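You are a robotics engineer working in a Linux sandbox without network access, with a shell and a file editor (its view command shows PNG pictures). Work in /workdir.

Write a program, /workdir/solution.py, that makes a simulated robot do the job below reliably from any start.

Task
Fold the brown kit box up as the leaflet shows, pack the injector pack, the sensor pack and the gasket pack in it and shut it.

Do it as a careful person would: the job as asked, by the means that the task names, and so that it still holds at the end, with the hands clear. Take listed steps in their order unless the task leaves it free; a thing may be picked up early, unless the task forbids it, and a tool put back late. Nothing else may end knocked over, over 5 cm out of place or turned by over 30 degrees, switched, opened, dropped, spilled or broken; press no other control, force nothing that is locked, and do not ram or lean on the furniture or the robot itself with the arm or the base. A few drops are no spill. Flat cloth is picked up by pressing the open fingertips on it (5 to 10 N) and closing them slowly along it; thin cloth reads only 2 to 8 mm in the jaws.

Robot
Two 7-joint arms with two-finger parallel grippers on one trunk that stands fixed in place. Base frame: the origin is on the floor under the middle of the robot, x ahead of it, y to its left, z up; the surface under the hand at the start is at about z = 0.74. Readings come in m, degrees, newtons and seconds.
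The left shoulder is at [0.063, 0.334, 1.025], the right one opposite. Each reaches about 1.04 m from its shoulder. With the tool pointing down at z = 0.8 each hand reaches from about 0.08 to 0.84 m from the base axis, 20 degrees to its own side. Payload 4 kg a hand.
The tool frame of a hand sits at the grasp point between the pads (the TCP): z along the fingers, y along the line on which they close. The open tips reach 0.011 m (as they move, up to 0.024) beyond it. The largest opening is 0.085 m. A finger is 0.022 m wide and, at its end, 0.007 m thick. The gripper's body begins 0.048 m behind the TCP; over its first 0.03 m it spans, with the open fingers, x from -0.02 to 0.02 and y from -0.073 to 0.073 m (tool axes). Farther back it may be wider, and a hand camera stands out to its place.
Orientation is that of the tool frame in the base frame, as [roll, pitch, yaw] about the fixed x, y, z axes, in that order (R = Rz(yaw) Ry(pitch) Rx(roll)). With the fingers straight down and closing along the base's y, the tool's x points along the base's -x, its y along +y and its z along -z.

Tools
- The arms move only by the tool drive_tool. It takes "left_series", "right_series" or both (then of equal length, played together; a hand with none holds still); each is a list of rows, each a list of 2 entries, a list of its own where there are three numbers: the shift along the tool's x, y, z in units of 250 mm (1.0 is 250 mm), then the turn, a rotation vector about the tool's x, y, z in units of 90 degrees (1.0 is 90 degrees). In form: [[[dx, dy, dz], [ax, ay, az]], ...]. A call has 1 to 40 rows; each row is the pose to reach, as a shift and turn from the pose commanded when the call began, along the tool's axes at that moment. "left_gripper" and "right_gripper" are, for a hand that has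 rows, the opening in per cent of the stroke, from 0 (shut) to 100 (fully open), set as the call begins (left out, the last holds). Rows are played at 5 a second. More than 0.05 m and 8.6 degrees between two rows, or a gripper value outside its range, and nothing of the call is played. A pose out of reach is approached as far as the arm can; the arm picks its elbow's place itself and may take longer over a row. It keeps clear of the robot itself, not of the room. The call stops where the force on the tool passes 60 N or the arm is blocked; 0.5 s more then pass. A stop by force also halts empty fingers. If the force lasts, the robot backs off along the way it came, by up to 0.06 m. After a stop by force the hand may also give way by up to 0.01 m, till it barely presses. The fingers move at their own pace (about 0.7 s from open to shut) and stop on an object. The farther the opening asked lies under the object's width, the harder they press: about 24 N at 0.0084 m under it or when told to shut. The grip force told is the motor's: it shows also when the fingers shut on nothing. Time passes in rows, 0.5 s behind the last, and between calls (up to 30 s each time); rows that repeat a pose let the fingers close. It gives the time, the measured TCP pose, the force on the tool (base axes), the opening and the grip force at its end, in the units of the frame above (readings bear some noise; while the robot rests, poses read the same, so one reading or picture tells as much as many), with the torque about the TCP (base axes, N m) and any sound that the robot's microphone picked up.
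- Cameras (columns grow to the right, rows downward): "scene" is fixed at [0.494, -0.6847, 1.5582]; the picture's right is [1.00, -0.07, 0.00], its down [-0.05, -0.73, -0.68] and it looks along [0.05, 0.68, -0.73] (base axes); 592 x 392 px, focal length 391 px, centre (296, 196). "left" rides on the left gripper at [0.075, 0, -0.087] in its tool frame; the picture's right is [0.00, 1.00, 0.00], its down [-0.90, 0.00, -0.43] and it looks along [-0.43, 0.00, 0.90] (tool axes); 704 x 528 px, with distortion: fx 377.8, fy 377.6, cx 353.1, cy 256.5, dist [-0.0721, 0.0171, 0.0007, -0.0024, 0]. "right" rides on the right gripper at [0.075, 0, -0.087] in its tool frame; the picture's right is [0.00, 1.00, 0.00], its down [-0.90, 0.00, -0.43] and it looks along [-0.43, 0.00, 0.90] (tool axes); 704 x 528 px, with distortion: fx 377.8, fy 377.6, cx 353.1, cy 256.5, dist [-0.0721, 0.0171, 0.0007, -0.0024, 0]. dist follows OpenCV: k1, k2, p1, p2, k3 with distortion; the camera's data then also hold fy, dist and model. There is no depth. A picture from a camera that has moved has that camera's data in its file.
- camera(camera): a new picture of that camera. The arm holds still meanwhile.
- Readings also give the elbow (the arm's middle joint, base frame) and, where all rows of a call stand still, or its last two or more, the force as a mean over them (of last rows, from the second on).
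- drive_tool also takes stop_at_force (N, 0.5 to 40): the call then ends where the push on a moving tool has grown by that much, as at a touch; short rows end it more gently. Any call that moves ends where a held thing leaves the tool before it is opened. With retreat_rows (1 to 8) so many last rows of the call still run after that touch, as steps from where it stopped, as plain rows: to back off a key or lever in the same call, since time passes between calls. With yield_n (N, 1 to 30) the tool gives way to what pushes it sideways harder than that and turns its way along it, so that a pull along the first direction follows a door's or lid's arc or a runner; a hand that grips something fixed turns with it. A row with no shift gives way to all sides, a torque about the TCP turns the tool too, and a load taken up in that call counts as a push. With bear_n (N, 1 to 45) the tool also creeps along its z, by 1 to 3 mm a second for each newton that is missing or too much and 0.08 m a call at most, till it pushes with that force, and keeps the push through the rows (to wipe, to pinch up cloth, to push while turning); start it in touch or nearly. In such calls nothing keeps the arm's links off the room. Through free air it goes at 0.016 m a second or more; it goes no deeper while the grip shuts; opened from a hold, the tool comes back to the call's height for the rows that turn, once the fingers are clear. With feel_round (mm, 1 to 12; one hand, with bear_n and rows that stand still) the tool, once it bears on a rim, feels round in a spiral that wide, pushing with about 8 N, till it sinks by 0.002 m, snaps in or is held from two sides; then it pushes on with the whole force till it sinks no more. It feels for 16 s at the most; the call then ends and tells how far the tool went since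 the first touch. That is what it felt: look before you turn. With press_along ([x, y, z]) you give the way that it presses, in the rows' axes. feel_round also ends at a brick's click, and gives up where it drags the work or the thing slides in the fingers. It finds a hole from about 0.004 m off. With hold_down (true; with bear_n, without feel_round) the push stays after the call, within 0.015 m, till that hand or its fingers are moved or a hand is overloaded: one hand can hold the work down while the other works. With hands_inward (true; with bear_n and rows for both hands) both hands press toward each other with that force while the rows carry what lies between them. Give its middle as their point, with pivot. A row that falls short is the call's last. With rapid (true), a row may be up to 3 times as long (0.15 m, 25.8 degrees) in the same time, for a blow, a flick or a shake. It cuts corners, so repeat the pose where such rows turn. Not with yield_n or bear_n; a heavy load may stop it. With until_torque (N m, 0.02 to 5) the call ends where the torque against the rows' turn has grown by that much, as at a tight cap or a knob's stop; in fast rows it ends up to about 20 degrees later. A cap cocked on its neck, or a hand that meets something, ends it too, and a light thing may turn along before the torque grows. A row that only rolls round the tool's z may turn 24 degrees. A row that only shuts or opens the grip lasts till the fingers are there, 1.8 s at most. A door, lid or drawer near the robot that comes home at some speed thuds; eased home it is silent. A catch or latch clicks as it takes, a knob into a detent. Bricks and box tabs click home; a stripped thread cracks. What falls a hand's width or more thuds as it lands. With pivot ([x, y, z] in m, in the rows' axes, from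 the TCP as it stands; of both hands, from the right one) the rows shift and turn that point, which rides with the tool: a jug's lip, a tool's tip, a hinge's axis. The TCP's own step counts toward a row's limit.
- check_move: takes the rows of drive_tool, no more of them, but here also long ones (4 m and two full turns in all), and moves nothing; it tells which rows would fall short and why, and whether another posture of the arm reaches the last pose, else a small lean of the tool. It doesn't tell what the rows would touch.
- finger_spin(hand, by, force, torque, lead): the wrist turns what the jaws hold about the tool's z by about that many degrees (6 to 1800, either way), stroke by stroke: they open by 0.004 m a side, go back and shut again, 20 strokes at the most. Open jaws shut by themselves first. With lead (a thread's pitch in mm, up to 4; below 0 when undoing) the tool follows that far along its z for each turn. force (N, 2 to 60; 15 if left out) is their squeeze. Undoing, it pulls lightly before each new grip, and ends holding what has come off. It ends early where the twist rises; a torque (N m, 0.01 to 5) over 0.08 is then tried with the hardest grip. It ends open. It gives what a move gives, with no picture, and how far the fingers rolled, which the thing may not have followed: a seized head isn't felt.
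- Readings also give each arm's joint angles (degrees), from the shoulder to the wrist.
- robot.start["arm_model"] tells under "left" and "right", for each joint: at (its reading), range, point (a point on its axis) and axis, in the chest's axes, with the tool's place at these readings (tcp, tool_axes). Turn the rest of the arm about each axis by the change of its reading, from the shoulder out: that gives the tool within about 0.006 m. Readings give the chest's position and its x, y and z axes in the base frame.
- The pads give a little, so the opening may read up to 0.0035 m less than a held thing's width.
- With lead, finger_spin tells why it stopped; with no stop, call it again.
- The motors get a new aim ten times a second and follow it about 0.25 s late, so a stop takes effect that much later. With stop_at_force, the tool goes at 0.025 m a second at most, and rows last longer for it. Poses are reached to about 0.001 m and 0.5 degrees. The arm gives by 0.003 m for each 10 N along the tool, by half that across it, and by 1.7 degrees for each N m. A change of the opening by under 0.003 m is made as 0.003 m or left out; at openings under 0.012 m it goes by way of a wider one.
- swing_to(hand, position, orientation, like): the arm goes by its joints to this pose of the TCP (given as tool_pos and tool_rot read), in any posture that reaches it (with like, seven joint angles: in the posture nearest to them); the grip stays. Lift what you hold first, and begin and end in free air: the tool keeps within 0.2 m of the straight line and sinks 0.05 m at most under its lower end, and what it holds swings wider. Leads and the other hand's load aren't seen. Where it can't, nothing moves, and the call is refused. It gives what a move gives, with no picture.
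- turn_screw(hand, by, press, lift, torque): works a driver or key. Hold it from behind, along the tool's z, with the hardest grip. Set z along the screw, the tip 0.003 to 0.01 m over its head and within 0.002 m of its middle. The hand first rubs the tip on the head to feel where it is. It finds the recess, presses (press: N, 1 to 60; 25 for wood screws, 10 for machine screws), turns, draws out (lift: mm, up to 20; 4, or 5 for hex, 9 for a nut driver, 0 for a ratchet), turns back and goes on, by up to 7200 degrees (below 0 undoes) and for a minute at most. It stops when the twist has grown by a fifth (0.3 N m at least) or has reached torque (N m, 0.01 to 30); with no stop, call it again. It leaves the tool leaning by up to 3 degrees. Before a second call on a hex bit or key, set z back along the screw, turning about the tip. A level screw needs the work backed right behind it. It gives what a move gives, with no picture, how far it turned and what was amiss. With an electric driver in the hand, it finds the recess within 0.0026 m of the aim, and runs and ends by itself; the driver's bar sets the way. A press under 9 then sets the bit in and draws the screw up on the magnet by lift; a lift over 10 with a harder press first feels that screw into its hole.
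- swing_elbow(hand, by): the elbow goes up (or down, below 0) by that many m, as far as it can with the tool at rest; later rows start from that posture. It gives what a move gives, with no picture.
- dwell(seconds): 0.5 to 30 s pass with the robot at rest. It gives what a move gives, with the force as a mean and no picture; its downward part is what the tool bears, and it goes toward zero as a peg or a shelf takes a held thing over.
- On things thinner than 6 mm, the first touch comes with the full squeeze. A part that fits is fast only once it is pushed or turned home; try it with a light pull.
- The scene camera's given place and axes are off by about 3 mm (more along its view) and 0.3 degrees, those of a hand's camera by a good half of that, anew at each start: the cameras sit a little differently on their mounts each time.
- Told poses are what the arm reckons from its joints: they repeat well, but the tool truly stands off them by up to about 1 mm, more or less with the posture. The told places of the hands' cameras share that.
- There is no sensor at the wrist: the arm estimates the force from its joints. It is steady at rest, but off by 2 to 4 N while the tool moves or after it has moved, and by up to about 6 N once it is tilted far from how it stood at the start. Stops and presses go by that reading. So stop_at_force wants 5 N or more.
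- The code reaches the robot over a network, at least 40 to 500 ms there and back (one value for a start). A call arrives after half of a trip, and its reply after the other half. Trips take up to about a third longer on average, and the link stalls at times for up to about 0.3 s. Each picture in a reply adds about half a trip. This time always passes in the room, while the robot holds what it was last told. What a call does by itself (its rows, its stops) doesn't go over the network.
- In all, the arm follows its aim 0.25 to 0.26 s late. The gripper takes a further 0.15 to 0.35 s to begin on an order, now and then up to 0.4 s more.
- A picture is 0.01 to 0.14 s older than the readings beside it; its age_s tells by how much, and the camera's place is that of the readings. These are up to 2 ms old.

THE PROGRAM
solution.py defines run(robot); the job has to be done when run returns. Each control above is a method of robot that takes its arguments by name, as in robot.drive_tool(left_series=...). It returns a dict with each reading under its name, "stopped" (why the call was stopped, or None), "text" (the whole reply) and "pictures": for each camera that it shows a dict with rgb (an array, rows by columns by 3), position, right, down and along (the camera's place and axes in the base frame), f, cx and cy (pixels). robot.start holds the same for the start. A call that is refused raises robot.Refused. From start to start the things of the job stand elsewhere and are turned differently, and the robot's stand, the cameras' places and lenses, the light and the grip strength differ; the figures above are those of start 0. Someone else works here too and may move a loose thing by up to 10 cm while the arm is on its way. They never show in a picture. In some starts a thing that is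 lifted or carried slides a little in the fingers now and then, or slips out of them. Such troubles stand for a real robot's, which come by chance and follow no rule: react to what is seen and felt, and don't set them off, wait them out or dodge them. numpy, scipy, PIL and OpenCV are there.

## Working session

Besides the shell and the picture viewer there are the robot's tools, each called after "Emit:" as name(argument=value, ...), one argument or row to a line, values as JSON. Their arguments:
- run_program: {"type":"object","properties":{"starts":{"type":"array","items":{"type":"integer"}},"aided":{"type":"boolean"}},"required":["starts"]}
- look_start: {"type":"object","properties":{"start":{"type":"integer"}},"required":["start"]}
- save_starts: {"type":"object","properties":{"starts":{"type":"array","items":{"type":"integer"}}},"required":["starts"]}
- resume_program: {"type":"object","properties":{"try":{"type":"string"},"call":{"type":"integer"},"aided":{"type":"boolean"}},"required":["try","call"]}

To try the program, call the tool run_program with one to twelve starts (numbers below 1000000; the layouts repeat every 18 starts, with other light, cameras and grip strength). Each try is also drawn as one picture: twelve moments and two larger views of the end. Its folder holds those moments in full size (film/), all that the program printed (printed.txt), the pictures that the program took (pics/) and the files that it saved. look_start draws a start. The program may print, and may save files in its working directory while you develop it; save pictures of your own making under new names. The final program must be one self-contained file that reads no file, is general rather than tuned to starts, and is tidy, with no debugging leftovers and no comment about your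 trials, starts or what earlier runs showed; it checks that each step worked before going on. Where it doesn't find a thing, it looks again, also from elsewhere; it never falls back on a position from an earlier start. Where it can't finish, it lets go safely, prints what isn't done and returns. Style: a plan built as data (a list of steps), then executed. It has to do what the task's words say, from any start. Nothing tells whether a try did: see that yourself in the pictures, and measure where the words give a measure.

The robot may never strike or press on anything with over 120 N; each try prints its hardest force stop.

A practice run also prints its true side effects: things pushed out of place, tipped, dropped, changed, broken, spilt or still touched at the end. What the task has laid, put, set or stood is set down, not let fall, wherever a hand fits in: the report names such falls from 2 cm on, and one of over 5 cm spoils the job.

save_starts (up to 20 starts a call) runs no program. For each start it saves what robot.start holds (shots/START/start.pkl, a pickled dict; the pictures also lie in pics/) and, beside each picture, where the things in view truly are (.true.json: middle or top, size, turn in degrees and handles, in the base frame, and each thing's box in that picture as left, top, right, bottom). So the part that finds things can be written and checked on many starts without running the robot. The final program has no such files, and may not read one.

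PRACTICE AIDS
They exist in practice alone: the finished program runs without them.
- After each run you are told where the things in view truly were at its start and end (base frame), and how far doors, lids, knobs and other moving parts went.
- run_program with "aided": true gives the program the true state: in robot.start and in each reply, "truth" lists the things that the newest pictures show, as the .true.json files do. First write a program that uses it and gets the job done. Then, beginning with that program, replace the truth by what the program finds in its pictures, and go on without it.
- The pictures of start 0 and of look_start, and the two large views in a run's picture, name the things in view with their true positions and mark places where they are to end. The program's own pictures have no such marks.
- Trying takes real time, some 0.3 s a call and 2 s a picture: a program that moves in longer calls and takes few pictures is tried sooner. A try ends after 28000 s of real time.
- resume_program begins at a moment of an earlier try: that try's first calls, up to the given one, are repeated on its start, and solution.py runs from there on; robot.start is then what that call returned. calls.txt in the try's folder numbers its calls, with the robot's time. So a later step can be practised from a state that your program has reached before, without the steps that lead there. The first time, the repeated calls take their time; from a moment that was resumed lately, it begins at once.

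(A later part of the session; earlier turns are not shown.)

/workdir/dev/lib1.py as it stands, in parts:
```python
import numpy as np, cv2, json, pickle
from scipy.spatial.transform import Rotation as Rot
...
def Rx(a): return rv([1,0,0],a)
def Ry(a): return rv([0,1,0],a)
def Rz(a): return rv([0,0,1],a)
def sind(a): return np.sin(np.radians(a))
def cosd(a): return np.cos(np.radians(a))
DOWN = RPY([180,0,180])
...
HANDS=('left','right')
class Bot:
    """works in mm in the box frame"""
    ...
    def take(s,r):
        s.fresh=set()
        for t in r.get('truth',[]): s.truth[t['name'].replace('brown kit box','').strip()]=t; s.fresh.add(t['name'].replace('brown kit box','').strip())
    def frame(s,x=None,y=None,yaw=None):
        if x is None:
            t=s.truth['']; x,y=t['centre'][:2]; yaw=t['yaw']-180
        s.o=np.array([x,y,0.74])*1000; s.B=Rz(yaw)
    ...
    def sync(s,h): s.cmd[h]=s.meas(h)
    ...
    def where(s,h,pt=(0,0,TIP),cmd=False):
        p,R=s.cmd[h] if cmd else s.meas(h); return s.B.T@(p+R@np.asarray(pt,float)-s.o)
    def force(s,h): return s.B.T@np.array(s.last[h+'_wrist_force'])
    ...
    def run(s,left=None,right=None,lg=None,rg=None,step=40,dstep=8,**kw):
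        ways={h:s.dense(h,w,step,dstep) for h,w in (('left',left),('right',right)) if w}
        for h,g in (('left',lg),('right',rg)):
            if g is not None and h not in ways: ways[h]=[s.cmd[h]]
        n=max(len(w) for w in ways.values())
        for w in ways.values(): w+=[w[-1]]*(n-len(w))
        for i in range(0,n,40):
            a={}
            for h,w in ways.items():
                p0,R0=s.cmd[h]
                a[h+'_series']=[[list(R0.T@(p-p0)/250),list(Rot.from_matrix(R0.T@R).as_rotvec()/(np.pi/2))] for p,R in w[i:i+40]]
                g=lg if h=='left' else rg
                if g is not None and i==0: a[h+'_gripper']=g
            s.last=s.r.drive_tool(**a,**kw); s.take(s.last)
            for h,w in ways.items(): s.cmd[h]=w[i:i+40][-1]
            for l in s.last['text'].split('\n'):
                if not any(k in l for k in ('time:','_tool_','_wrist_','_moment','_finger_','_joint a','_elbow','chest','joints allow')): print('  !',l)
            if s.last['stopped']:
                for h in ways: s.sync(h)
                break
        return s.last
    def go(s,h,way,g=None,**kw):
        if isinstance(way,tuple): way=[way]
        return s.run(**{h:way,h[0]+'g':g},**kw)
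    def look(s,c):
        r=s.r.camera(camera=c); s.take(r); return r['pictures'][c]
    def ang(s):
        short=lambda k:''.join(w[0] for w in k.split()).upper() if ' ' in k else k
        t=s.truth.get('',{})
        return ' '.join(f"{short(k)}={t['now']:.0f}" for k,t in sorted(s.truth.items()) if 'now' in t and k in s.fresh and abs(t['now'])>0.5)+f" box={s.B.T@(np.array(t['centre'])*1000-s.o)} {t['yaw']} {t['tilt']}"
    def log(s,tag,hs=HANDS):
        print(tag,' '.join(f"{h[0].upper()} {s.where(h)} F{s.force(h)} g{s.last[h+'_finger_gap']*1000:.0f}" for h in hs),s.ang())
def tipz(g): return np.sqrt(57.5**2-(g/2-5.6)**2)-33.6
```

Emit:
run_program(
  starts=[10],
  aided=true,
)

```text
start 10: the program ran to its end; ended at 95 s after 30 calls; force stops 0; side effects: kit box is still touched; picture: runs/011_start10/film.png
truly, at the start (base frame, m): brown kit box middle [0.569, 0.06, 0.741], turned -177.0 degrees; injector pack middle [0.703, 0.377, 0.753], turned 29.0 degrees; brown kit box inside top [0.569, 0.058, 0.743], turned -177.0 degrees; sensor pack middle [0.554, 0.41, 0.753], turned -2.0 degrees; gasket pack middle [0.678, -0.412, 0.75], turned -141.0 degrees; brown kit box inner wall middle [0.56, 0.232, 0.741], turned to -0.0 degrees (shut 90.0, open 0.0); brown kit box wall top middle [0.562, 0.203, 0.741], turned to -0.0 degrees (shut 90.0, open 0.0); brown kit box front wall middle [0.563, 0.173, 0.741], turned to -0.0 degrees (shut 90.0, open 0.0); brown kit box right front ear middle [0.435, 0.166, 0.741], turned to -0.0 degrees (shut 90.0, open 0.0); brown kit box right lid wing middle [0.462, -0.17, 0.741], turned to 0.0 degrees (shut 90.0, open 0.0); brown kit box right back ear middle [0.446, -0.059, 0.741], turned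 to 0.0 degrees (shut 90.0, open 0.0); brown kit box left front ear middle [0.691, 0.179, 0.741], turned to -0.0 degrees (shut 90.0, open 0.0); brown kit box lid middle [0.58, -0.161, 0.741], turned to 0.0 degrees (shut 90.0, open 0.0); brown kit box back wall middle [0.574, -0.053, 0.741], turned to -0.0 degrees (shut 90.0, open 0.0); brown kit box lid flap middle [0.585, -0.264, 0.741], turned to 0.0 degrees (shut 90.0, open 0.0); brown kit box right side middle [0.441, 0.054, 0.741], turned to 0.0 degrees (shut 90.0, open 0.0)
truly, at the end (base frame, m): brown kit box middle [0.595, 0.064, 0.741], turned -173.0 degrees; injector pack middle [0.703, 0.377, 0.753], turned 29.0 degrees; brown kit box inside top [0.595, 0.062, 0.743], turned -173.0 degrees; sensor pack middle [0.554, 0.41, 0.753], turned -2.0 degrees; gasket pack middle [0.678, -0.412, 0.75], turned -141.0 degrees; brown kit box front wall middle [0.581, 0.176, 0.742], turned to 0.3 degrees (shut 90.0, open 0.0); brown kit box right side middle [0.468, 0.048, 0.744], turned to 5.3 degrees (shut 90.0, open 0.0); brown kit box wall top middle [0.577, 0.206, 0.742], turned to -0.0 degrees (shut 90.0, open 0.0); brown kit box inner wall middle [0.574, 0.235, 0.742], turned to -0.0 degrees (shut 90.0, open 0.0); brown kit box right back ear middle [0.482, -0.064, 0.744], turned to -0.1 degrees (shut 90.0, open 0.0); brown kit box left front ear middle [0.708, 0.191, 0.742], turned to 0.3 degrees (shut 90.0, open 0.0); brown kit box left side middle [0.722, 0.08, 0.742], turned to 1.2 degrees (shut 90.0, open 0.0); brown kit box right front ear middle [0.454, 0.16, 0.744], turned to -0.1 degrees (shut 90.0, open 0.0); brown kit box back wall middle [0.609, -0.049, 0.742], turned to 0.1 degrees (shut 90.0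, open 0.0); brown kit box left back ear middle [0.736, -0.032, 0.742], turned to 0.0 degrees (shut 90.0, open 0.0); brown kit box right lid wing middle [0.506, -0.174, 0.742], turned to 0.0 degrees (shut 90.0, open 0.0)
truly, parts that move: brown kit box inner wall turns from 90 (shut) to 0 (open) degrees: -0 at the start, -0 to -0 on the way, -0 at the end; brown kit box wall top turns from 90 (shut) to 0 (open) degrees: -0 at the start, -0 to -0 on the way, -0 at the end; brown kit box front wall turns from 90 (shut) to 0 (open) degrees: -0 at the start, -0 to 0.4 on the way, 0.3 at the end; brown kit box right front ear turns from 90 (shut) to 0 (open) degrees: -0 at the start, -0.1 to -0 on the way, -0.1 at the end; brown kit box right lid wing turns from 90 (shut) to 0 (open) degrees: 0 at the start, 0 to 0 on the way, 0 at the end; brown kit box right back ear turns from 90 (shut) to 0 (open) degrees: 0 at the start, -0.1 to 0 on the way, -0.1 at the end; brown kit box left front ear turns from 90 (shut) to 0 (open) degrees: -0 at the start, -0 to 0.3 on the way, 0.3 at the end; brown kit box lid turns from 90 (shut) to 0 (open) degrees: 0 at the start, 0 to 0 on the way, 0 at the end
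box=[ 0.9 -1.1  1. ] -177.0 0
yaw A [-159.3    2.2   12. ] B [-154.5  -46.1   -0.1] [-10.7  -3.4   3.3] RS=10 box=[ 0.9 -1.1  1. ] -176.0 0
lean A [-150.3   -0.9   14.2] B [-145.1  -49.2    2.7] [-8.9 -7.1  6.8] RS=16 box=[ 1.9 -1.1  1. ] -176.0 0
under A [-147.     5.3    6.9] B [-146.8  -44.7    7.3] [-12.4  -3.9  14.8] RS=14 box=[ 2.9 -1.2  1. ] -176.0 0
  ! stopped in row 4 (right hand): the held thing left the tool; the commanded pose is now the measured one
under A [-139.7    5.1    8.3] B [-139.3  -44.9    8.8] [-0.2  0.9  1.4] LS=1 RS=12 box=[10.  -0.5  4. ] -175.0 1
push 45 A [-130.8   -1.    22.1] B [-130.6  -51.    22.3] [-3.3 -1.6 -0.8] LS=2 RS=18 box=[18.1  1.1  6. ] -174.0 2
free A [-135.8    0.6    7.5] B [-135.8  -49.4    7.5] [ 0.1 -3.2 11.4] LS=1 RS=10 box=[17.1  2.1  2. ] -175.0 0
push 60 A [-122.5   -1.5   28.6] B [-122.3  -51.5   28.6] [-4.7 -2.9 -1.8] LS=2 RS=21 box=[27.2  2.6  6. ] -173.0 2
free A [-135.     0.5    7.8] B [-135.1  -49.5    7.8] [ 1.5 -1.  11.1] LS=1 RS=5 box=[26.2  2.6  1. ] -173.0 0
push 75 A [-111.    -0.1   35.3] B [-111.   -50.1   35.2] [2.2 1.  0.4] LS=1 RS=5 box=[26.2  2.6  1. ] -173.0 0
free A [-134.6   -0.2    7.6] B [-134.7  -50.2    7.6] [ 2.9 -1.8 12. ] LS=1 RS=5 box=[26.2  2.6  1. ] -173.0 0
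push 90 A [-101.5   -0.3   36.6] B [-101.5  -50.3   36.5] [1.2 0.6 0.7] LS=1 RS=5 box=[26.2  2.6  1. ] -173.0 0
free A [-135.1    0.5    7.7] B [-135.1  -49.5    7.7] [ 3.  -2.9 11.7] LS=1 RS=5 box=[26.2  2.6  1. ] -173.0 0
push 105 A [-91.8  -0.3  35.8] B [-91.8 -50.3  35.7] [ 0.6 -0.9  0.8] LS=1 RS=5 box=[26.2  2.6  1. ] -173.0 0
free A [-135.7    0.9    7.6] B [-135.7  -49.1    7.5] [ 1.3  0.5 11.8] LS=1 RS=5 box=[26.2  2.6  1. ] -173.0 0
push 120 A [-83.3   0.2  33.1] B [-83.3 -49.8  32.8] [ 2.1 -0.7  3.9] LS=1 RS=5 box=[26.2  2.6  1. ] -173.0 0
free A [-135.     0.3    7.4] B [-135.   -49.7    7.4] [ 2.8 -1.4  9.5] LS=1 RS=5 box=[26.2  2.6  1. ] -173.0 0
push 135 A [-74.9  -0.4  27.4] B [-75.  -50.4  27.3] [2.6 0.1 1.7] LS=1 RS=5 box=[26.2  2.6  1. ] -173.0 0
free A [-135.     0.6    7.7] B [-135.   -49.4    7.6] [ 2.7 -0.8 11.5] LS=1 RS=5 box=[26.2  2.6  1. ] -173.0 0
push 150 A [-69.2   0.1  20.2] B [-69.2 -49.9  20.1] [ 0.7 -0.5  1. ] LS=1 RS=5 box=[26.2  2.6  1. ] -173.0 0
free A [-135.5    0.6    7.6] B [-135.5  -49.4    7.6] [ 0.3 -0.9 11.4] LS=1 RS=5 box=[26.2  2.6  1. ] -173.0 0
20s L [45.6 59.4  4.8] F[0.7 1.5 3.1] g0 R [-145.3  -24.4    2.4] F[ 0.3 -0.9 11.4] g41 LS=1 RS=5 box=[26.2  2.6  1. ] -173.0 0
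```

```bash
cd /workdir; python3 - <<'EOF'
s=open('dev/lib1.py').read()
old=s[s.index("        for i in range(0,n,40):"):s.index("    def go(")]
new='''        i=0; first=True
        while i<n:
            a={}
            for h,w in ways.items():
                p0,R0=s.cmd[h]
                a[h+'_series']=[[list(R0.T@(p-p0)/250),list(Rot.from_matrix(R0.T@R).as_rotvec()/(np.pi/2))] for p,R in w[i:i+40]]
                g=lg if h=='left' else rg
                if g is not None and first: a[h+'_gripper']=g
            first=False
            s.last=s.r.drive_tool(**a,**kw); s.take(s.last)
            for l in s.last['text'].split('\\n'):
                if not any(k in l for k in ('time:','_tool_','_wrist_','_moment','_finger_','_joint a','_elbow','chest','joints allow')): print('  !',l)
            if s.last['stopped']:
                for h in HANDS:
                    if h not in ways: ways[h]=[s.cmd[h]]*n
                    s.sync(h)
                if 'held thing' not in s.last['stopped']: break
                i=min(n-1,i+int(re.search(r'row (\\d+)',s.last['text']).group(1))-1)
                continue
            for h,w in ways.items(): s.cmd[h]=w[i:i+40][-1]
            i+=40
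        return s.last
'''
s=s.replace(old,new).replace('import numpy as np,','import re, numpy as np,')
open('dev/lib1.py','w').write(s)
EOF
cat dev/lib1.py - > solution.py <<'EOF'
def run(robot):
    b=Bot(robot); b.frame(); P=b.pose
    Rl=Rx(-30)@DOWN
    G=40; tz=tipz(G)
    A=(-11,G/2+5,tz); B=(-11,-G/2-5,tz)
    def Rr(yaw,roll,lean): return Rz(-yaw)@Rx(roll)@Ry(lean)@DOWN
    V=-45
    b.run(left=[P([40,60,120],Rl)],right=[P([-165,V,120],Rr(8,0,12),B)],lg=0,rg=G/0.853)
    b.go('left',[P([40,60,12],Rl)])
    b.go('left',[P([40,60,4],Rl),P([33,61,-18],Rl)],step=5); b.log('hold')
    def lg(t): print(t,'B',b.where('right',B),b.force('right'),b.ang())
    b.go('right',P([-170,V,5],Rr(8,0,12),B))
    b.go('right',P([-170,V,-2],Rr(8,0,12),B),step=3)
    b.go('right',P([-152,V,-2],Rr(8,0,12),B),step=3)
    b.go('right',P([-151,V,1],Rr(8,14,12),B),step=3,dstep=3); lg('roll')
    b.go('right',P([-146,V,1],Rr(-6,14,12),B),step=3,dstep=3); lg('yaw')
    B2=(-11,-G/2-5,tz-12)
    p=b.where('right',B2,cmd=True)
    b.go('right',P(p,Rr(-6,14,-15),B2),step=3,dstep=4); lg('lean')
    b.go('right',P([-145,V,7],Rr(0,0,-15),B),step=3,dstep=4); lg('under')
    pt=(-11,0,tz); R=Rr(0,0,-15); V=-25
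    def arc(t,r): return P([-101.5-r*cosd(t)-1.5*sind(t),V,1.5+r*sind(t)-1.5*cosd(t)],R,pt)
    b.go('right',[P([-138,V,15],R,pt),P([-130,V,22],R,pt)],step=3,dstep=4); lg('under2')
    b.go('right',[P([-145,V,8],R,pt),P([-160,V,7],R,pt)],step=3,dstep=4); lg('free')
    b.go('right',[P([-145,V,7],R,pt),P([-138,V,15],R,pt),P([-130,V,22],R,pt)],step=3,dstep=4); lg('under2')
    for a in (60,75,90,105,120,135,150):
        b.go('right',[arc(t,36) for t in range(40,a+1,5)],step=5); lg(f'push {a}')
        b.go('right',[arc(t,36) for t in range(a,25,-10)]+[P([-140,V,8],R,pt)],step=10); lg('free')
    robot.dwell(seconds=20); b.look('scene'); b.log('20s')
EOF
```

```text
(no output)
```

Emit:
run_program(
  starts=[10],
  aided=true,
)

```text
start 10: the program ran to its end; ended at 93 s after 29 calls; force stops 0; side effects: kit box is still touched; picture: runs/012_start10/film.png
truly, at the start (base frame, m): brown kit box middle [0.569, 0.06, 0.741], turned -177.0 degrees; injector pack middle [0.703, 0.377, 0.753], turned 29.0 degrees; brown kit box inside top [0.569, 0.058, 0.743], turned -177.0 degrees; sensor pack middle [0.554, 0.41, 0.753], turned -2.0 degrees; gasket pack middle [0.678, -0.412, 0.75], turned -141.0 degrees; brown kit box inner wall middle [0.56, 0.232, 0.741], turned to -0.0 degrees (shut 90.0, open 0.0); brown kit box wall top middle [0.562, 0.203, 0.741], turned to -0.0 degrees (shut 90.0, open 0.0); brown kit box front wall middle [0.563, 0.173, 0.741], turned to -0.0 degrees (shut 90.0, open 0.0); brown kit box right front ear middle [0.435, 0.166, 0.741], turned to -0.0 degrees (shut 90.0, open 0.0); brown kit box right lid wing middle [0.462, -0.17, 0.741], turned to 0.0 degrees (shut 90.0, open 0.0); brown kit box right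 back ear middle [0.446, -0.059, 0.741], turned to 0.0 degrees (shut 90.0, open 0.0); brown kit box left front ear middle [0.691, 0.179, 0.741], turned to -0.0 degrees (shut 90.0, open 0.0); brown kit box lid middle [0.58, -0.161, 0.741], turned to 0.0 degrees (shut 90.0, open 0.0); brown kit box back wall middle [0.574, -0.053, 0.741], turned to -0.0 degrees (shut 90.0, open 0.0); brown kit box lid flap middle [0.585, -0.264, 0.741], turned to 0.0 degrees (shut 90.0, open 0.0); brown kit box right side middle [0.441, 0.054, 0.741], turned to 0.0 degrees (shut 90.0, open 0.0)
truly, at the end (base frame, m): brown kit box middle [0.575, 0.058, 0.741], turned -174.0 degrees; injector pack middle [0.703, 0.377, 0.753], turned 29.0 degrees; brown kit box inside top [0.575, 0.056, 0.743], turned -174.0 degrees; sensor pack middle [0.554, 0.41, 0.753], turned -2.0 degrees; gasket pack middle [0.678, -0.412, 0.75], turned -141.0 degrees; brown kit box right side middle [0.465, 0.047, 0.767], turned to 69.9 degrees (shut 90.0, open 0.0); brown kit box front wall middle [0.564, 0.171, 0.742], turned to 0.0 degrees (shut 90.0, open 0.0); brown kit box wall top middle [0.561, 0.2, 0.742], turned to -0.0 degrees (shut 90.0, open 0.0); brown kit box left front ear middle [0.691, 0.183, 0.742], turned to 0.0 degrees (shut 90.0, open 0.0); brown kit box right back ear middle [0.476, -0.065, 0.766], turned to -1.1 degrees (shut 90.0, open 0.0); brown kit box inner wall middle [0.558, 0.23, 0.742], turned to -0.0 degrees (shut 90.0, open 0.0); brown kit box left side middle [0.703, 0.071, 0.742], turned to 0.0 degrees (shut 90.0, open 0.0); brown kit box right front ear middle [0.453, 0.159, 0.766], turned to -1.1 degrees (shut 90.0, open 0.0); brown kit box back wall middle [0.586, -0.055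, 0.741], turned to 0.0 degrees (shut 90.0, open 0.0); brown kit box left back ear middle [0.714, -0.041, 0.742], turned to 0.0 degrees (shut 90.0, open 0.0); brown kit box right lid wing middle [0.48, -0.177, 0.742], turned to 0.0 degrees (shut 90.0, open 0.0)
truly, parts that move: brown kit box inner wall turns from 90 (shut) to 0 (open) degrees: -0 at the start, -0 to -0 on the way, -0 at the end; brown kit box wall top turns from 90 (shut) to 0 (open) degrees: -0 at the start, -0 to -0 on the way, -0 at the end; brown kit box front wall turns from 90 (shut) to 0 (open) degrees: -0 at the start, -0 to -0 on the way, 0 at the end; brown kit box right front ear turns from 90 (shut) to 0 (open) degrees: -0 at the start, -2 to -0 on the way, -1.1 at the end; brown kit box right lid wing turns from 90 (shut) to 0 (open) degrees: 0 at the start, 0 to 0 on the way, 0 at the end; brown kit box right back ear turns from 90 (shut) to 0 (open) degrees: 0 at the start, -2 to 0 on the way, -1.1 at the end; brown kit box left front ear turns from 90 (shut) to 0 (open) degrees: -0 at the start, -0 to -0 on the way, 0 at the end; brown kit box lid turns from 90 (shut) to 0 (open) degrees: 0 at the start, 0 to 0 on the way, 0 at the end
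hold L [40.6 58.7  3.3] F[-0.3  3.5 27.5] g0 R [-173.   -19.2  121.1] F[ 1.3 -0.8  1.9] g40  box=[0. 0. 1.] -177.0 0
roll B [-158.7  -44.5   -0.1] [-7.7  0.5  1.9] RS=11 box=[ 0.9 -1.1  2. ] -177.0 0
yaw B [-154.   -45.9   -0. ] [-10.3  -3.5   2.9] RS=11 box=[ 0.9 -1.1  1. ] -176.0 0
lean B [-147.3  -49.3    2.3] [-9.8 -8.3  9.2] RS=14 box=[ 1.9 -1.1  1. ] -176.0 0
under B [-149.5  -47.1    5.8] [-5.8 -4.7  0. ] RS=11 box=[ 1.9 -2.1  1. ] -176.0 0
under2 B [-139.6  -48.8   20.4] [-12.7  -0.9   4.1] RS=30 box=[ 5.9 -2.3  1. ] -175.0 0
free B [-160.6  -50.2    8. ] [ 2.  -0.   2.4] RS=11 box=[ 5.9 -2.3  1. ] -175.0 0
under2 B [-140.4  -48.3   20.8] [-15.5  -2.3   3.9] RS=28 box=[ 5.9 -2.3  1. ] -175.0 0
push 60 B [-124.5  -49.3   32.2] [-4.1  0.   2.5] RS=53 box=[ 6.9 -2.4  1. ] -174.0 0
free B [-140.3  -50.4    8.5] [ 0.9 -0.6  1.9] RS=25 box=[ 6.9 -2.4  1. ] -174.0 0
push 75 B [-114.   -49.4   36.1] [-1.7  1.2  0. ] RS=66 box=[ 6.9 -2.4  1. ] -174.0 0
free B [-139.7  -49.9    8.7] [ 2.2 -0.3  1.3] RS=31 box=[ 6.9 -2.4  1. ] -174.0 0
push 90 B [-105.3  -49.1   39.2] [-3.3  1.7  3.2] RS=77 box=[ 6.9 -2.4  1. ] -174.0 0
free B [-140.2  -49.6    8.3] [ 0.8  0.2 -0.3] RS=37 box=[ 6.9 -2.4  1. ] -174.0 0
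push 105 B [-95.  -49.1  39. ] [-2.6 -0.1  5.8] RS=92 box=[ 6.9 -2.4  1. ] -174.0 0
free B [-140.5  -50.     7.9] [ 1.4 -0.4  1.4] RS=45 box=[ 6.9 -2.4  1. ] -174.0 0
push 120 B [-86.  -48.5  35.9] [-2.7  1.6  5.5] RS=107 box=[ 6.9 -2.4  1. ] -174.0 0
free B [-140.3  -49.5    8.3] [1.7 0.7 2.1] RS=53 box=[ 5.9 -2.3  1. ] -174.0 0
push 135 B [-77.2 -48.5  31.4] [-2.3  0.3  6.2] RS=123 box=[ 5.9 -2.3  1. ] -174.0 0
free B [-140.4  -50.     8.4] [1.  0.2 0.5] RS=62 box=[ 5.9 -2.3  1. ] -174.0 0
push 150 B [-71.2 -48.   25.5] [-2.5  0.6  8.4] RBE=-2 RFE=-2 RS=136 box=[ 5.9 -2.3  1. ] -174.0 0
free B [-140.3  -50.     8.5] [ 1.2 -1.1  1.1] RBE=-1 RFE=-1 RS=70 box=[ 5.9 -2.3  1. ] -174.0 0
20s L [43.1 58.   3.3] F[ 4.6  1.4 26.2] g0 R [-150.5  -25.     4.2] F[ 1.2 -1.1  1.1] g40 RBE=-1 RFE=-1 RS=70 box=[ 5.9 -2.3  1. ] -174.0 0
```

```bash
cd /workdir; tail -4 runs/012_start10/calls.txt; cat dev/lib1.py - > solution.py <<'EOF'
def run(robot):
    b=Bot(robot); b.look('scene'); b.frame(0.5752,0.058,6); P=b.pose
    Rl=Rx(-30)@DOWN
    p=b.where('left')
    b.go('left',[P(p+[-5,0,-19],Rl)],step=5); b.log('hold')
    G=0; tz=tipz(G)
    def lg(t): print(t,b.where('right',pt),b.force('right'),b.ang())
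    pt=(-11,0,tz); R=Ry(-15)@DOWN; V=-25
    b.go('right',P([-150,V,20],R,pt),g=0)
    def arc(t,r): return P([-101.5-r*cosd(t)-1.5*sind(t),V,1.5+r*sind(t)-1.5*cosd(t)],R,pt)
    def arc2(t,r): return P([-101.5-r*cosd(t)-1.5*sind(t),V,1.5+r*sind(t)-1.5*cosd(t)],R,(11,0,tz))
    for a,dw in ((135,30),(135,0),(135,0),(155,0),(170,0),(180,0),(190,0)):
        b.go('right',[arc(t,36) for t in range(60,a+1,5)],step=10); lg(f'push {a}')
        if dw: robot.dwell(seconds=dw); b.go('right',b.cmd['right']); lg('dwell')
        b.go('right',[arc(t,36) for t in range(a,45,-10)],step=10); lg('free')
    b.go('right',[P([-140,V,70],R,pt),P([-70,V,70],R,pt),P([-70,V,40],R,pt)])
    for a in (75,60,45,20):
        b.go('right',[arc2(t,40) for t in range(110,a-1,-5)],step=10); lg(f'back {a}')
        b.go('right',[arc2(t,40) for t in range(a,115,10)],step=10); lg('free')
EOF
```

```text
26 68.3 s drive_tool
27 71.9 s drive_tool
28 92.5 s dwell
29 92.5 s camera
```

Emit:
resume_program(
  try="012_start10",
  call=27,
  aided=true,
)

```text
start 10: the program ran to its end; ended at 184 s after 28 calls; force stops 1, the hardest at 62 N; side effects: kit box is still touched; picture: runs/013_start10/film.png
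truly, at the start (base frame, m): brown kit box middle [0.569, 0.06, 0.741], turned -177.0 degrees; injector pack middle [0.703, 0.377, 0.753], turned 29.0 degrees; brown kit box inside top [0.569, 0.058, 0.743], turned -177.0 degrees; sensor pack middle [0.554, 0.41, 0.753], turned -2.0 degrees; gasket pack middle [0.678, -0.412, 0.75], turned -141.0 degrees; brown kit box inner wall middle [0.56, 0.232, 0.741], turned to -0.0 degrees (shut 90.0, open 0.0); brown kit box wall top middle [0.562, 0.203, 0.741], turned to -0.0 degrees (shut 90.0, open 0.0); brown kit box front wall middle [0.563, 0.173, 0.741], turned to -0.0 degrees (shut 90.0, open 0.0); brown kit box right front ear middle [0.435, 0.166, 0.741], turned to -0.0 degrees (shut 90.0, open 0.0); brown kit box right lid wing middle [0.462, -0.17, 0.741], turned to 0.0 degrees (shut 90.0, open 0.0); brown kit box right back ear middle [0.446, -0.059, 0.741], turned to 0.0 degrees (shut 90.0, open 0.0); brown kit box left front ear middle [0.691, 0.179, 0.741], turned to -0.0 degrees (shut 90.0, open 0.0); brown kit box lid middle [0.58, -0.161, 0.741], turned to 0.0 degrees (shut 90.0, open 0.0); brown kit box back wall middle [0.574, -0.053, 0.741], turned to -0.0 degrees (shut 90.0, open 0.0); brown kit box lid flap middle [0.585, -0.264, 0.741], turned to 0.0 degrees (shut 90.0, open 0.0); brown kit box right side middle [0.441, 0.054, 0.741], turned to 0.0 degrees (shut 90.0, open 0.0)
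truly, at the end (base frame, m): brown kit box middle [0.547, 0.049, 0.742], turned -178.0 degrees; injector pack middle [0.703, 0.377, 0.753], turned 29.0 degrees; brown kit box inside top [0.548, 0.047, 0.743], turned -178.0 degrees; sensor pack middle [0.554, 0.41, 0.753], turned -2.0 degrees; gasket pack middle [0.678, -0.412, 0.75], turned -141.0 degrees; brown kit box right side middle [0.441, 0.045, 0.768], turned to 79.3 degrees (shut 90.0, open 0.0); brown kit box front wall middle [0.543, 0.162, 0.742], turned to 0.1 degrees (shut 90.0, open 0.0); brown kit box left front ear middle [0.671, 0.167, 0.742], turned to 0.0 degrees (shut 90.0, open 0.0); brown kit box wall top middle [0.542, 0.192, 0.742], turned to -0.0 degrees (shut 90.0, open 0.0); brown kit box left side middle [0.676, 0.054, 0.742], turned to 1.1 degrees (shut 90.0, open 0.0); brown kit box inner wall middle [0.54, 0.221, 0.742], turned to -0.0 degrees (shut 90.0, open 0.0); brown kit box right back ear middle [0.433, -0.066, 0.765], turned to -25.2 degrees (shut 90.0, open 0.0); brown kit box back wall middle [0.552, -0.064, 0.742], turned to -0.0 degrees (shut 90.0, open 0.0); brown kit box right front ear middle [0.424, 0.154, 0.765], turned to -25.2 degrees (shut 90.0, open 0.0); brown kit box left back ear middle [0.68, -0.058, 0.742], turned to 0.0 degrees (shut 90.0, open 0.0); brown kit box lid middle [0.557, -0.172, 0.741], turned to 0.0 degrees (shut 90.0, open 0.0)
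truly, parts that move: brown kit box inner wall turns from 90 (shut) to 0 (open) degrees: -0 at the start, -0 to -0 on the way, -0 at the end; brown kit box wall top turns from 90 (shut) to 0 (open) degrees: -0 at the start, -0 to -0 on the way, -0 at the end; brown kit box front wall turns from 90 (shut) to 0 (open) degrees: -0 at the start, -0 to 0.2 on the way, 0.1 at the end; brown kit box right front ear turns from 90 (shut) to 0 (open) degrees: -0 at the start, -78.9 to -0 on the way, -25.2 at the end; brown kit box right lid wing turns from 90 (shut) to 0 (open) degrees: 0 at the start, 0 to 0 on the way, 0 at the end; brown kit box right back ear turns from 90 (shut) to 0 (open) degrees: 0 at the start, -78.9 to 0 on the way, -25.2 at the end; brown kit box left front ear turns from 90 (shut) to 0 (open) degrees: -0 at the start, -0 to -0 on the way, 0 at the end; brown kit box lid turns from 90 (shut) to 0 (open) degrees: 0 at the start, 0 to 0 on the way, 0 at the end
 RFE=-1 RS=134 box=[-0.2  0.   1. ] -174.0 0
  ! left_mean force: [2.56, 4.62, 54.79]
  ! right_mean force: [-2.14, -0.02, 2.57]
dwell [-77.  -25.4  28.5] [-2.1  0.1  2.7] RBE=-1 RFE=-1 RS=134 box=[-0.2  0.   1. ] -174.0 0
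free [-123.3  -25.4   30.4] [1.9 0.7 2.4] RBE=-1 RFE=-1 RS=79 box=[-0.2  0.   1. ] -174.0 0
push 135 [-77.4 -25.3  28.3] [-3.2 -0.1  2.4] RBE=-1 RFE=-1 RS=134 box=[-0.2  0.   1. ] -174.0 0
free [-123.   -24.9   30.2] [0.8 0.6 0.2] RBE=-1 RFE=-1 RS=79 box=[-0.2  0.   1. ] -174.0 0
push 135 [-77.4 -25.5  28.6] [-2.6 -0.6  2.1] RBE=-1 RFE=-1 RS=134 box=[-0.2  0.   1. ] -174.0 0
free [-123.2  -25.1   30.4] [1.6 1.9 0.6] RBE=-1 RFE=-1 RS=79 box=[-0.2  0.   1. ] -174.0 0
push 155 [-73.  -25.6  23.9] [-9.9 -3.7 12.8] RBE=-17 RFE=-17 RS=143 box=[-0.2  0.   1. ] -174.0 0
free [-123.5  -25.5   29.9] [1.1 0.5 0.3] RBE=-7 RFE=-7 RS=82 box=[-0.2  0.   1. ] -174.0 0
push 170 [-70.3 -25.3  20.1] [-12.3  -2.9  19.1] RBE=-38 RFE=-38 RS=150 box=[-0.2  0.   1. ] -174.0 0
free [-125.5  -25.5   28.6] [ 3.3 -0.3  0.7] RBE=-28 RFE=-28 RS=86 box=[-0.2  0.   1. ] -174.0 0
push 180 [-67.3 -25.2  13.9] [-12.5  -5.8  20.6] RBE=-77 RFE=-77 RS=161 box=[-0.2  0.   1. ] -174.0 0
free [-125.7  -25.2   28.7] [1.3 2.2 0.5] RBE=-37 RFE=-37 RS=90 box=[-0.2  0.   1. ] -174.0 0
push 190 [-67.5 -25.7  13.5] [-14.9  -7.7  30.5] RBE=-79 RFE=-79 RS=162 box=[-0.2  0.   1. ] -174.0 0
free [-125.5  -25.5   28.6] [ 2.3 -1.4  1. ] RBE=-41 RFE=-41 RS=93 box=[-0.2  0.   1. ] -174.0 0
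back 75 [-83.  -25.   48.3] [15.7  1.7  0.2] RBE=-40 RFE=-41 RS=83 box=[-0.2  0.   2. ] -174.0 0
free [-71.5 -25.4  46.7] [1.6 0.7 0.9] RBE=-40 RFE=-41 RS=83 box=[-0.2  0.   1. ] -174.0 0
back 60 [-88.2 -26.9  49. ] [18.8 -1.8  6.7] RBE=-38 RFE=-39 RS=80 box=[-3.4 -1.7  2. ] -175.0 0
free [-67.6 -25.6  45. ] [ 1.4 -1.4  1.2] RBE=-37 RFE=-38 RS=82 box=[-3.4 -1.7  1. ] -175.0 0
back 45 [-91.8 -26.3  49. ] [24.4 -2.3 14.6] LS=1 RBE=-35 RFE=-36 RS=78 box=[-5.5 -2.4  2. ] -175.0 1
free [-71.4 -25.1  46.2] [ 0.6 -1.9  0.2] LS=1 RBE=-35 RFE=-36 RS=82 box=[-5.5 -2.4  1. ] -175.0 0
  ! stops so far: 1, the hardest at 62 N
  ! stopped in row 19 (left hand): the force on the tool passed its limit at 62 N (the readings are from after the stop); the commanded pose is now the measured one
back 20 [-92.7 -25.6  47.1] [2.5 0.8 0.1] LS=1 RBE=-32 RFE=-32 RS=81 box=[-9.7 -4.   1. ] -175.0 0
  ! stops so far: 1, the hardest at 62 N
free [-68.7 -24.6  45.1] [0.9 1.1 0.3] LS=1 RBE=-25 RFE=-25 RS=79 box=[-29.  -6.   2.] -178.0 0
```

```bash
cd /workdir; cat runs/012_start10/calls.txt | tr '\n' ';'; cat dev/lib1.py - > solution.py <<'EOF'
def run(robot):
    b=Bot(robot); b.look('scene'); b.frame(0.5755,0.058,6); P=b.pose
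    G=0; tz=tipz(G)
    def lg(t): print(t,b.last['time'],b.where('right',pt),b.force('right'),b.ang())
    pt=(-11,0,tz); R=Ry(-15)@DOWN; V=-25
    b.go('right',P([-150,V,9],R,pt),g=0); lg('start')
    def arc(t,r): return P([-101.5-r*cosd(t)-1.5*sind(t),V,1.5+r*sind(t)-1.5*cosd(t)],R,pt)
    b.go('right',[P([-140,V,14],R,pt)],step=10)
    for a,dw in ((95,0),(95,3),(95,10),(95,30),(95,60),(95,120)):
        b.go('right',[arc(t,36) for t in range(45,a+1,10)],step=10); lg(f'push {a}')
        while dw>0: robot.dwell(seconds=min(30,dw)); dw-=30
        b.go('right',[arc(t,36) for t in range(a,20,-10)],step=10); lg('free')
    robot.dwell(seconds=30); b.go('right',b.cmd['right']); lg('rest')
EOF
```

```text
1 2.0 s drive_tool;2 3.9 s drive_tool;3 5.9 s drive_tool;4 7.3 s drive_tool;5 8.4 s drive_tool;6 10.2 s drive_tool;7 11.8 s drive_tool;8 13.4 s drive_tool;9 15.4 s drive_tool;10 17.3 s drive_tool;11 19.5 s drive_tool;12 22.7 s drive_tool;13 26.0 s drive_tool;14 27.6 s drive_tool;15 29.4 s drive_tool;16 32.2 s drive_tool;17 34.2 s drive_tool;18 37.6 s drive_tool;19 40.0 s drive_tool;20 44.0 s drive_tool;21 46.5 s drive_tool;22 51.1 s drive_tool;23 54.1 s drive_tool;24 59.3 s drive_tool;25 62.5 s drive_tool;26 68.3 s drive_tool;27 71.9 s drive_tool;28 92.5 s dwell;29 92.5 s camera;
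```

Emit:
resume_program(
  try="012_start10",
  call=15,
  aided=true,
)

```text
start 10: the program ran to its end; ended at 317 s after 26 calls; force stops 0; side effects: kit box is still touched; picture: runs/014_start10/film.png
truly, at the start (base frame, m): brown kit box middle [0.569, 0.06, 0.741], turned -177.0 degrees; injector pack middle [0.703, 0.377, 0.753], turned 29.0 degrees; brown kit box inside top [0.569, 0.058, 0.743], turned -177.0 degrees; sensor pack middle [0.554, 0.41, 0.753], turned -2.0 degrees; gasket pack middle [0.678, -0.412, 0.75], turned -141.0 degrees; brown kit box inner wall middle [0.56, 0.232, 0.741], turned to -0.0 degrees (shut 90.0, open 0.0); brown kit box wall top middle [0.562, 0.203, 0.741], turned to -0.0 degrees (shut 90.0, open 0.0); brown kit box front wall middle [0.563, 0.173, 0.741], turned to -0.0 degrees (shut 90.0, open 0.0); brown kit box right front ear middle [0.435, 0.166, 0.741], turned to -0.0 degrees (shut 90.0, open 0.0); brown kit box right lid wing middle [0.462, -0.17, 0.741], turned to 0.0 degrees (shut 90.0, open 0.0); brown kit box right back ear middle [0.446, -0.059, 0.741], turned to 0.0 degrees (shut 90.0, open 0.0); brown kit box left front ear middle [0.691, 0.179, 0.741], turned to -0.0 degrees (shut 90.0, open 0.0); brown kit box lid middle [0.58, -0.161, 0.741], turned to 0.0 degrees (shut 90.0, open 0.0); brown kit box back wall middle [0.574, -0.053, 0.741], turned to -0.0 degrees (shut 90.0, open 0.0); brown kit box lid flap middle [0.585, -0.264, 0.741], turned to 0.0 degrees (shut 90.0, open 0.0); brown kit box right side middle [0.441, 0.054, 0.741], turned to 0.0 degrees (shut 90.0, open 0.0)
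truly, at the end (base frame, m): brown kit box middle [0.575, 0.058, 0.741], turned -174.0 degrees; injector pack middle [0.703, 0.377, 0.753], turned 29.0 degrees; brown kit box inside top [0.576, 0.056, 0.743], turned -174.0 degrees; sensor pack middle [0.554, 0.41, 0.753], turned -2.0 degrees; gasket pack middle [0.678, -0.412, 0.75], turned -141.0 degrees; brown kit box right side middle [0.459, 0.045, 0.763], turned to 53.9 degrees (shut 90.0, open 0.0); brown kit box front wall middle [0.563, 0.17, 0.742], turned to 0.0 degrees (shut 90.0, open 0.0); brown kit box wall top middle [0.559, 0.2, 0.742], turned to -0.0 degrees (shut 90.0, open 0.0); brown kit box right back ear middle [0.471, -0.067, 0.763], turned to -0.0 degrees (shut 90.0, open 0.0); brown kit box left front ear middle [0.69, 0.184, 0.742], turned to 0.0 degrees (shut 90.0, open 0.0); brown kit box inner wall middle [0.556, 0.229, 0.742], turned to -0.0 degrees (shut 90.0, open 0.0); brown kit box left side middle [0.703, 0.072, 0.742], turned to 0.0 degrees (shut 90.0, open 0.0); brown kit box right front ear middle [0.446, 0.157, 0.763], turned to -0.0 degrees (shut 90.0, open 0.0); brown kit box back wall middle [0.588, -0.055, 0.741], turned to 0.0 degrees (shut 90.0, open 0.0); brown kit box left back ear middle [0.715, -0.04, 0.742], turned to 0.0 degrees (shut 90.0, open 0.0); brown kit box right lid wing middle [0.483, -0.179, 0.742], turned to 0.0 degrees (shut 90.0, open 0.0)
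truly, parts that move: brown kit box inner wall turns from 90 (shut) to 0 (open) degrees: -0 at the start, -0 to -0 on the way, -0 at the end; brown kit box wall top turns from 90 (shut) to 0 (open) degrees: -0 at the start, -0 to -0 on the way, -0 at the end; brown kit box front wall turns from 90 (shut) to 0 (open) degrees: -0 at the start, -0 to -0 on the way, 0 at the end; brown kit box right front ear turns from 90 (shut) to 0 (open) degrees: -0 at the start, -0 to -0 on the way, -0 at the end; brown kit box right lid wing turns from 90 (shut) to 0 (open) degrees: 0 at the start, 0 to 0 on the way, 0 at the end; brown kit box right back ear turns from 90 (shut) to 0 (open) degrees: 0 at the start, 0 to 0 on the way, -0 at the end; brown kit box left front ear turns from 90 (shut) to 0 (open) degrees: -0 at the start, -0 to -0 on the way, 0 at the end; brown kit box lid turns from 90 (shut) to 0 (open) degrees: 0 at the start, 0 to 0 on the way, 0 at the end
start 30.8 [-150.2  -24.6    8.8] [ 1.  -1.2  1.3] RS=24 box=[ 0.5 -0.1  1. ] -174.0 0
push 95 33.8 [-102.4  -24.5   37.5] [-2.6  0.1  1.1] RS=91 box=[ 0.5 -0.1  1. ] -174.0 0
free 36.0 [-134.4  -24.8   15. ] [ 0.9 -0.3  1.9] RS=45 box=[ 0.5 -0.1  1. ] -174.0 0
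push 95 38.0 [-101.8  -24.9   37.7] [-3.8 -0.7  2.5] RS=92 box=[ 0.5 -0.1  1. ] -174.0 0
free 43.9 [-134.2  -24.7   15.7] [ 1.8 -0.3  3.5] RS=51 box=[ 0.5 -0.1  1. ] -174.0 0
push 95 45.9 [-101.2  -25.1   37.4] [-2.2  0.9  3.4] RS=93 box=[ 0.5 -0.1  1. ] -174.0 0
free 58.7 [-134.7  -24.7   15.3] [-1.6  0.4  1.4] RS=54 box=[ 0.5 -0.1  1. ] -174.0 0
push 95 60.7 [-101.8  -24.7   37.1] [-1.7 -1.   1.3] RS=92 box=[ 0.5 -0.1  1. ] -174.0 0
free 93.5 [-134.8  -25.1   15.3] [ 2.3 -0.2  0.1] RS=54 box=[-0.5  0.1  1. ] -174.0 0
push 95 95.4 [-101.4  -24.8   37.7] [-1.5 -0.   2.7] RS=93 box=[-0.5  0.1  1. ] -174.0 0
free 158.8 [-135.   -24.6   15.7] [ 0.2  0.6 -0.5] RS=54 box=[-0.5  0.1  1. ] -174.0 0
push 95 160.8 [-102.1  -24.4   38.2] [-2.8 -0.8  1. ] RS=92 box=[-0.5  0.1  1. ] -174.0 0
free 285.3 [-134.8  -25.1   15.2] [ 1.1  1.5 -0.1] RS=54 box=[ 0.5 -0.1  1. ] -174.0 0
  ! left_mean force: [2.2, 2.06, 27.07]
  ! right_mean force: [1.03, 1.58, -0.13]
rest 316.7 [-134.8  -25.1   15.5] [ 1.3  1.5 -0.2] RS=54 box=[-0.5  0.1  1. ] -174.0 0
```

```bash
cd /workdir; cat dev/lib1.py - > solution.py <<'EOF'
def run(robot):
    b=Bot(robot); b.look('scene'); b.frame(0.5752,0.058,6); P=b.pose
    G=0; tz=tipz(G)
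    def lg(t): print(t,b.last['time'],b.where('right',pt),b.force('right'),b.ang())
    pt=(0,0,tz); R=DOWN; V=-25
    b.go('right',[P([-150,V,20],R,pt),P([-150,V,70],R,pt),P([-90,V,70],R,pt),P([-90,V,40],R,pt)],g=0)
    def arc(t,r): return P([-101.5-r*cosd(t)-1.5*sind(t),V,1.5+r*sind(t)-1.5*cosd(t)],R,(-11,0,tz))
    def arc2(t,r): return P([-101.5-r*cosd(t)+1.5*sind(t),V,1.5+r*sind(t)+1.5*cosd(t)],R,(11,0,tz))
    for a,dw in ((60,0),(45,0),(30,0),(0,0),(0,6)):
        b.go('right',[arc2(t,40) for t in range(90,a-1,-15)],step=12); lg(f'back {a}')
        if dw: robot.dwell(seconds=dw)
        b.go('right',[arc2(t,40) for t in range(a,91,15)],step=12); lg('free')
    b.go('right',[P([-90,V,70],R,pt),P([-175,V,70],R,pt),P([-175,V,8],R,pt),P([-150,V,8],R,pt)])
    for a,dw in ((90,0),(90,6)):
        b.go('right',[arc(t,36) for t in range(15,a+1,15)],step=12); lg(f'push {a}')
        if dw: robot.dwell(seconds=dw)
        b.go('right',[arc(t,36) for t in range(a,14,-15)],step=12); lg('free')
EOF
```

```text
(no output)
```

Emit:
resume_program(
  try="012_start10",
  call=27,
  aided=true,
)

```text
start 10: the program ran to its end; ended at 114 s after 19 calls; force stops 0; side effects: kit box is still touched; kit box right side is still touched; picture: runs/015_start10/film.png
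truly, at the start (base frame, m): brown kit box middle [0.569, 0.06, 0.741], turned -177.0 degrees; injector pack middle [0.703, 0.377, 0.753], turned 29.0 degrees; brown kit box inside top [0.569, 0.058, 0.743], turned -177.0 degrees; sensor pack middle [0.554, 0.41, 0.753], turned -2.0 degrees; gasket pack middle [0.678, -0.412, 0.75], turned -141.0 degrees; brown kit box inner wall middle [0.56, 0.232, 0.741], turned to -0.0 degrees (shut 90.0, open 0.0); brown kit box wall top middle [0.562, 0.203, 0.741], turned to -0.0 degrees (shut 90.0, open 0.0); brown kit box front wall middle [0.563, 0.173, 0.741], turned to -0.0 degrees (shut 90.0, open 0.0); brown kit box right front ear middle [0.435, 0.166, 0.741], turned to -0.0 degrees (shut 90.0, open 0.0); brown kit box right lid wing middle [0.462, -0.17, 0.741], turned to 0.0 degrees (shut 90.0, open 0.0); brown kit box right back ear middle [0.446, -0.059, 0.741], turned to 0.0 degrees (shut 90.0, open 0.0); brown kit box left front ear middle [0.691, 0.179, 0.741], turned to -0.0 degrees (shut 90.0, open 0.0); brown kit box lid middle [0.58, -0.161, 0.741], turned to 0.0 degrees (shut 90.0, open 0.0); brown kit box back wall middle [0.574, -0.053, 0.741], turned to -0.0 degrees (shut 90.0, open 0.0); brown kit box lid flap middle [0.585, -0.264, 0.741], turned to 0.0 degrees (shut 90.0, open 0.0); brown kit box right side middle [0.441, 0.054, 0.741], turned to 0.0 degrees (shut 90.0, open 0.0)
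truly, at the end (base frame, m): brown kit box middle [0.578, 0.059, 0.741], turned -173.0 degrees; injector pack middle [0.703, 0.377, 0.753], turned 29.0 degrees; brown kit box inside top [0.578, 0.057, 0.743], turned -173.0 degrees; sensor pack middle [0.554, 0.41, 0.753], turned -2.0 degrees; gasket pack middle [0.678, -0.412, 0.75], turned -141.0 degrees; brown kit box right side middle [0.459, 0.045, 0.76], turned to 45.0 degrees (shut 90.0, open 0.0); brown kit box front wall middle [0.565, 0.171, 0.742], turned to 0.0 degrees (shut 90.0, open 0.0); brown kit box wall top middle [0.561, 0.201, 0.742], turned to -0.0 degrees (shut 90.0, open 0.0); brown kit box right back ear middle [0.472, -0.067, 0.76], turned to 0.0 degrees (shut 90.0, open 0.0); brown kit box left front ear middle [0.692, 0.186, 0.742], turned to 0.0 degrees (shut 90.0, open 0.0); brown kit box inner wall middle [0.558, 0.23, 0.742], turned to -0.0 degrees (shut 90.0, open 0.0); brown kit box left side middle [0.705, 0.074, 0.742], turned to 0.0 degrees (shut 90.0, open 0.0); brown kit box right front ear middle [0.445, 0.157, 0.76], turned to 0.0 degrees (shut 90.0, open 0.0); brown kit box back wall middle [0.591, -0.054, 0.742], turned to 0.0 degrees (shut 90.0, open 0.0); brown kit box left back ear middle [0.718, -0.038, 0.742], turned to 0.0 degrees (shut 90.0, open 0.0); brown kit box right lid wing middle [0.488, -0.178, 0.742], turned to 0.0 degrees (shut 90.0, open 0.0)
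truly, parts that move: brown kit box inner wall turns from 90 (shut) to 0 (open) degrees: -0 at the start, -0 to -0 on the way, -0 at the end; brown kit box wall top turns from 90 (shut) to 0 (open) degrees: -0 at the start, -0 to -0 on the way, -0 at the end; brown kit box front wall turns from 90 (shut) to 0 (open) degrees: -0 at the start, -0 to -0 on the way, 0 at the end; brown kit box right front ear turns from 90 (shut) to 0 (open) degrees: -0 at the start, -1.1 to -0 on the way, 0 at the end; brown kit box right lid wing turns from 90 (shut) to 0 (open) degrees: 0 at the start, 0 to 0 on the way, 0 at the end; brown kit box right back ear turns from 90 (shut) to 0 (open) degrees: 0 at the start, -1.1 to 0 on the way, 0 at the end; brown kit box left front ear turns from 90 (shut) to 0 (open) degrees: -0 at the start, -0 to -0 on the way, 0 at the end; brown kit box lid turns from 90 (shut) to 0 (open) degrees: 0 at the start, 0 to 0 on the way, 0 at the end
back 60 75.2 [-109.4  -25.6   37.4] [ 2.5 -2.9  1.1] RBE=-1 RFE=-1 RS=60 box=[-0.2  0.   1. ] -174.0 0
free 76.6 [-88.6 -25.5  41.7] [ 0.  -0.9 -1.8] RBE=-1 RFE=-1 RS=60 box=[-0.2  0.   1. ] -174.0 0
back 45 78.7 [-117.3  -25.4   30.9] [0.5 1.9 0.5] RBE=-1 RFE=-1 RS=46 box=[-0.2  0.   1. ] -174.0 0
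free 80.1 [-89.1 -24.9  40.8] [0.3 0.3 0.2] RBE=-1 RFE=-1 RS=54 box=[-0.2  0.   1. ] -174.0 0
back 30 81.7 [-123.5  -25.2   23.1] [ 1.7 -2.4  2.3] RBE=-1 RFE=-1 RS=31 box=[-0.2  0.   1. ] -174.0 0
free 83.4 [-89.1 -25.2  40.8] [ 1.2 -0.7  0.1] RBE=-1 RFE=-1 RS=53 box=[-0.2  0.   1. ] -174.0 0
back 0 85.4 [-130.4  -24.9    2.8] [ 1.7 -0.7  3.1]  box=[-0.2  0.   1. ] -174.0 0
free 87.4 [-88.8 -25.   41.3] [ 0.9  0.5 -0.1] RS=25 box=[-0.2  0.   1. ] -174.0 0
back 0 89.4 [-129.9  -25.2    3. ] [ 1.8 -2.3  3.1]  box=[-0.2  0.   1. ] -174.0 0
free 98.7 [-88.2 -24.7  41.8] [ 0.1 -1.3  1. ] RS=20 box=[-0.2  0.   1. ] -174.0 0
push 90 102.5 [-113.7  -24.6   37.8] [-0.8 -1.   2.1] RS=87 box=[2.9 0.7 1. ] -173.0 0
free 104.2 [-147.8  -24.7    9.6] [ 1.7 -0.1  0.1] RS=44 box=[2.9 0.7 1. ] -173.0 0
push 90 106.0 [-114.2  -24.9   37.9] [-1.8 -0.3  0.9] RS=86 box=[2.9 0.7 1. ] -173.0 0
free 114.4 [-147.7  -25.5    9.1] [ 0.4 -1.6  0.7] RS=45 box=[2.9 0.7 1. ] -173.0 0
```

```bash
ps aux --sort=-%cpu | head -5 | cut -c1-150
```

```text
USER       PID %CPU %MEM    VSZ   RSS TTY      STAT START   TIME COMMAND
root         1  0.2  0.3  66984 14460 ?        S<Ll 17:02   0:10 /process_api --firecracker-init --addr 0.0.0.0:2024 --max-ws-buffer-size 32768 --bloc
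root      1674  0.1  0.0      0     0 ?        I    18:11   0:00 [kdamond.0]
root         9  0.0  0.0      0     0 ?        I    17:02   0:00 [kworker/0:0-cgroup_pidlist_destroy]
```

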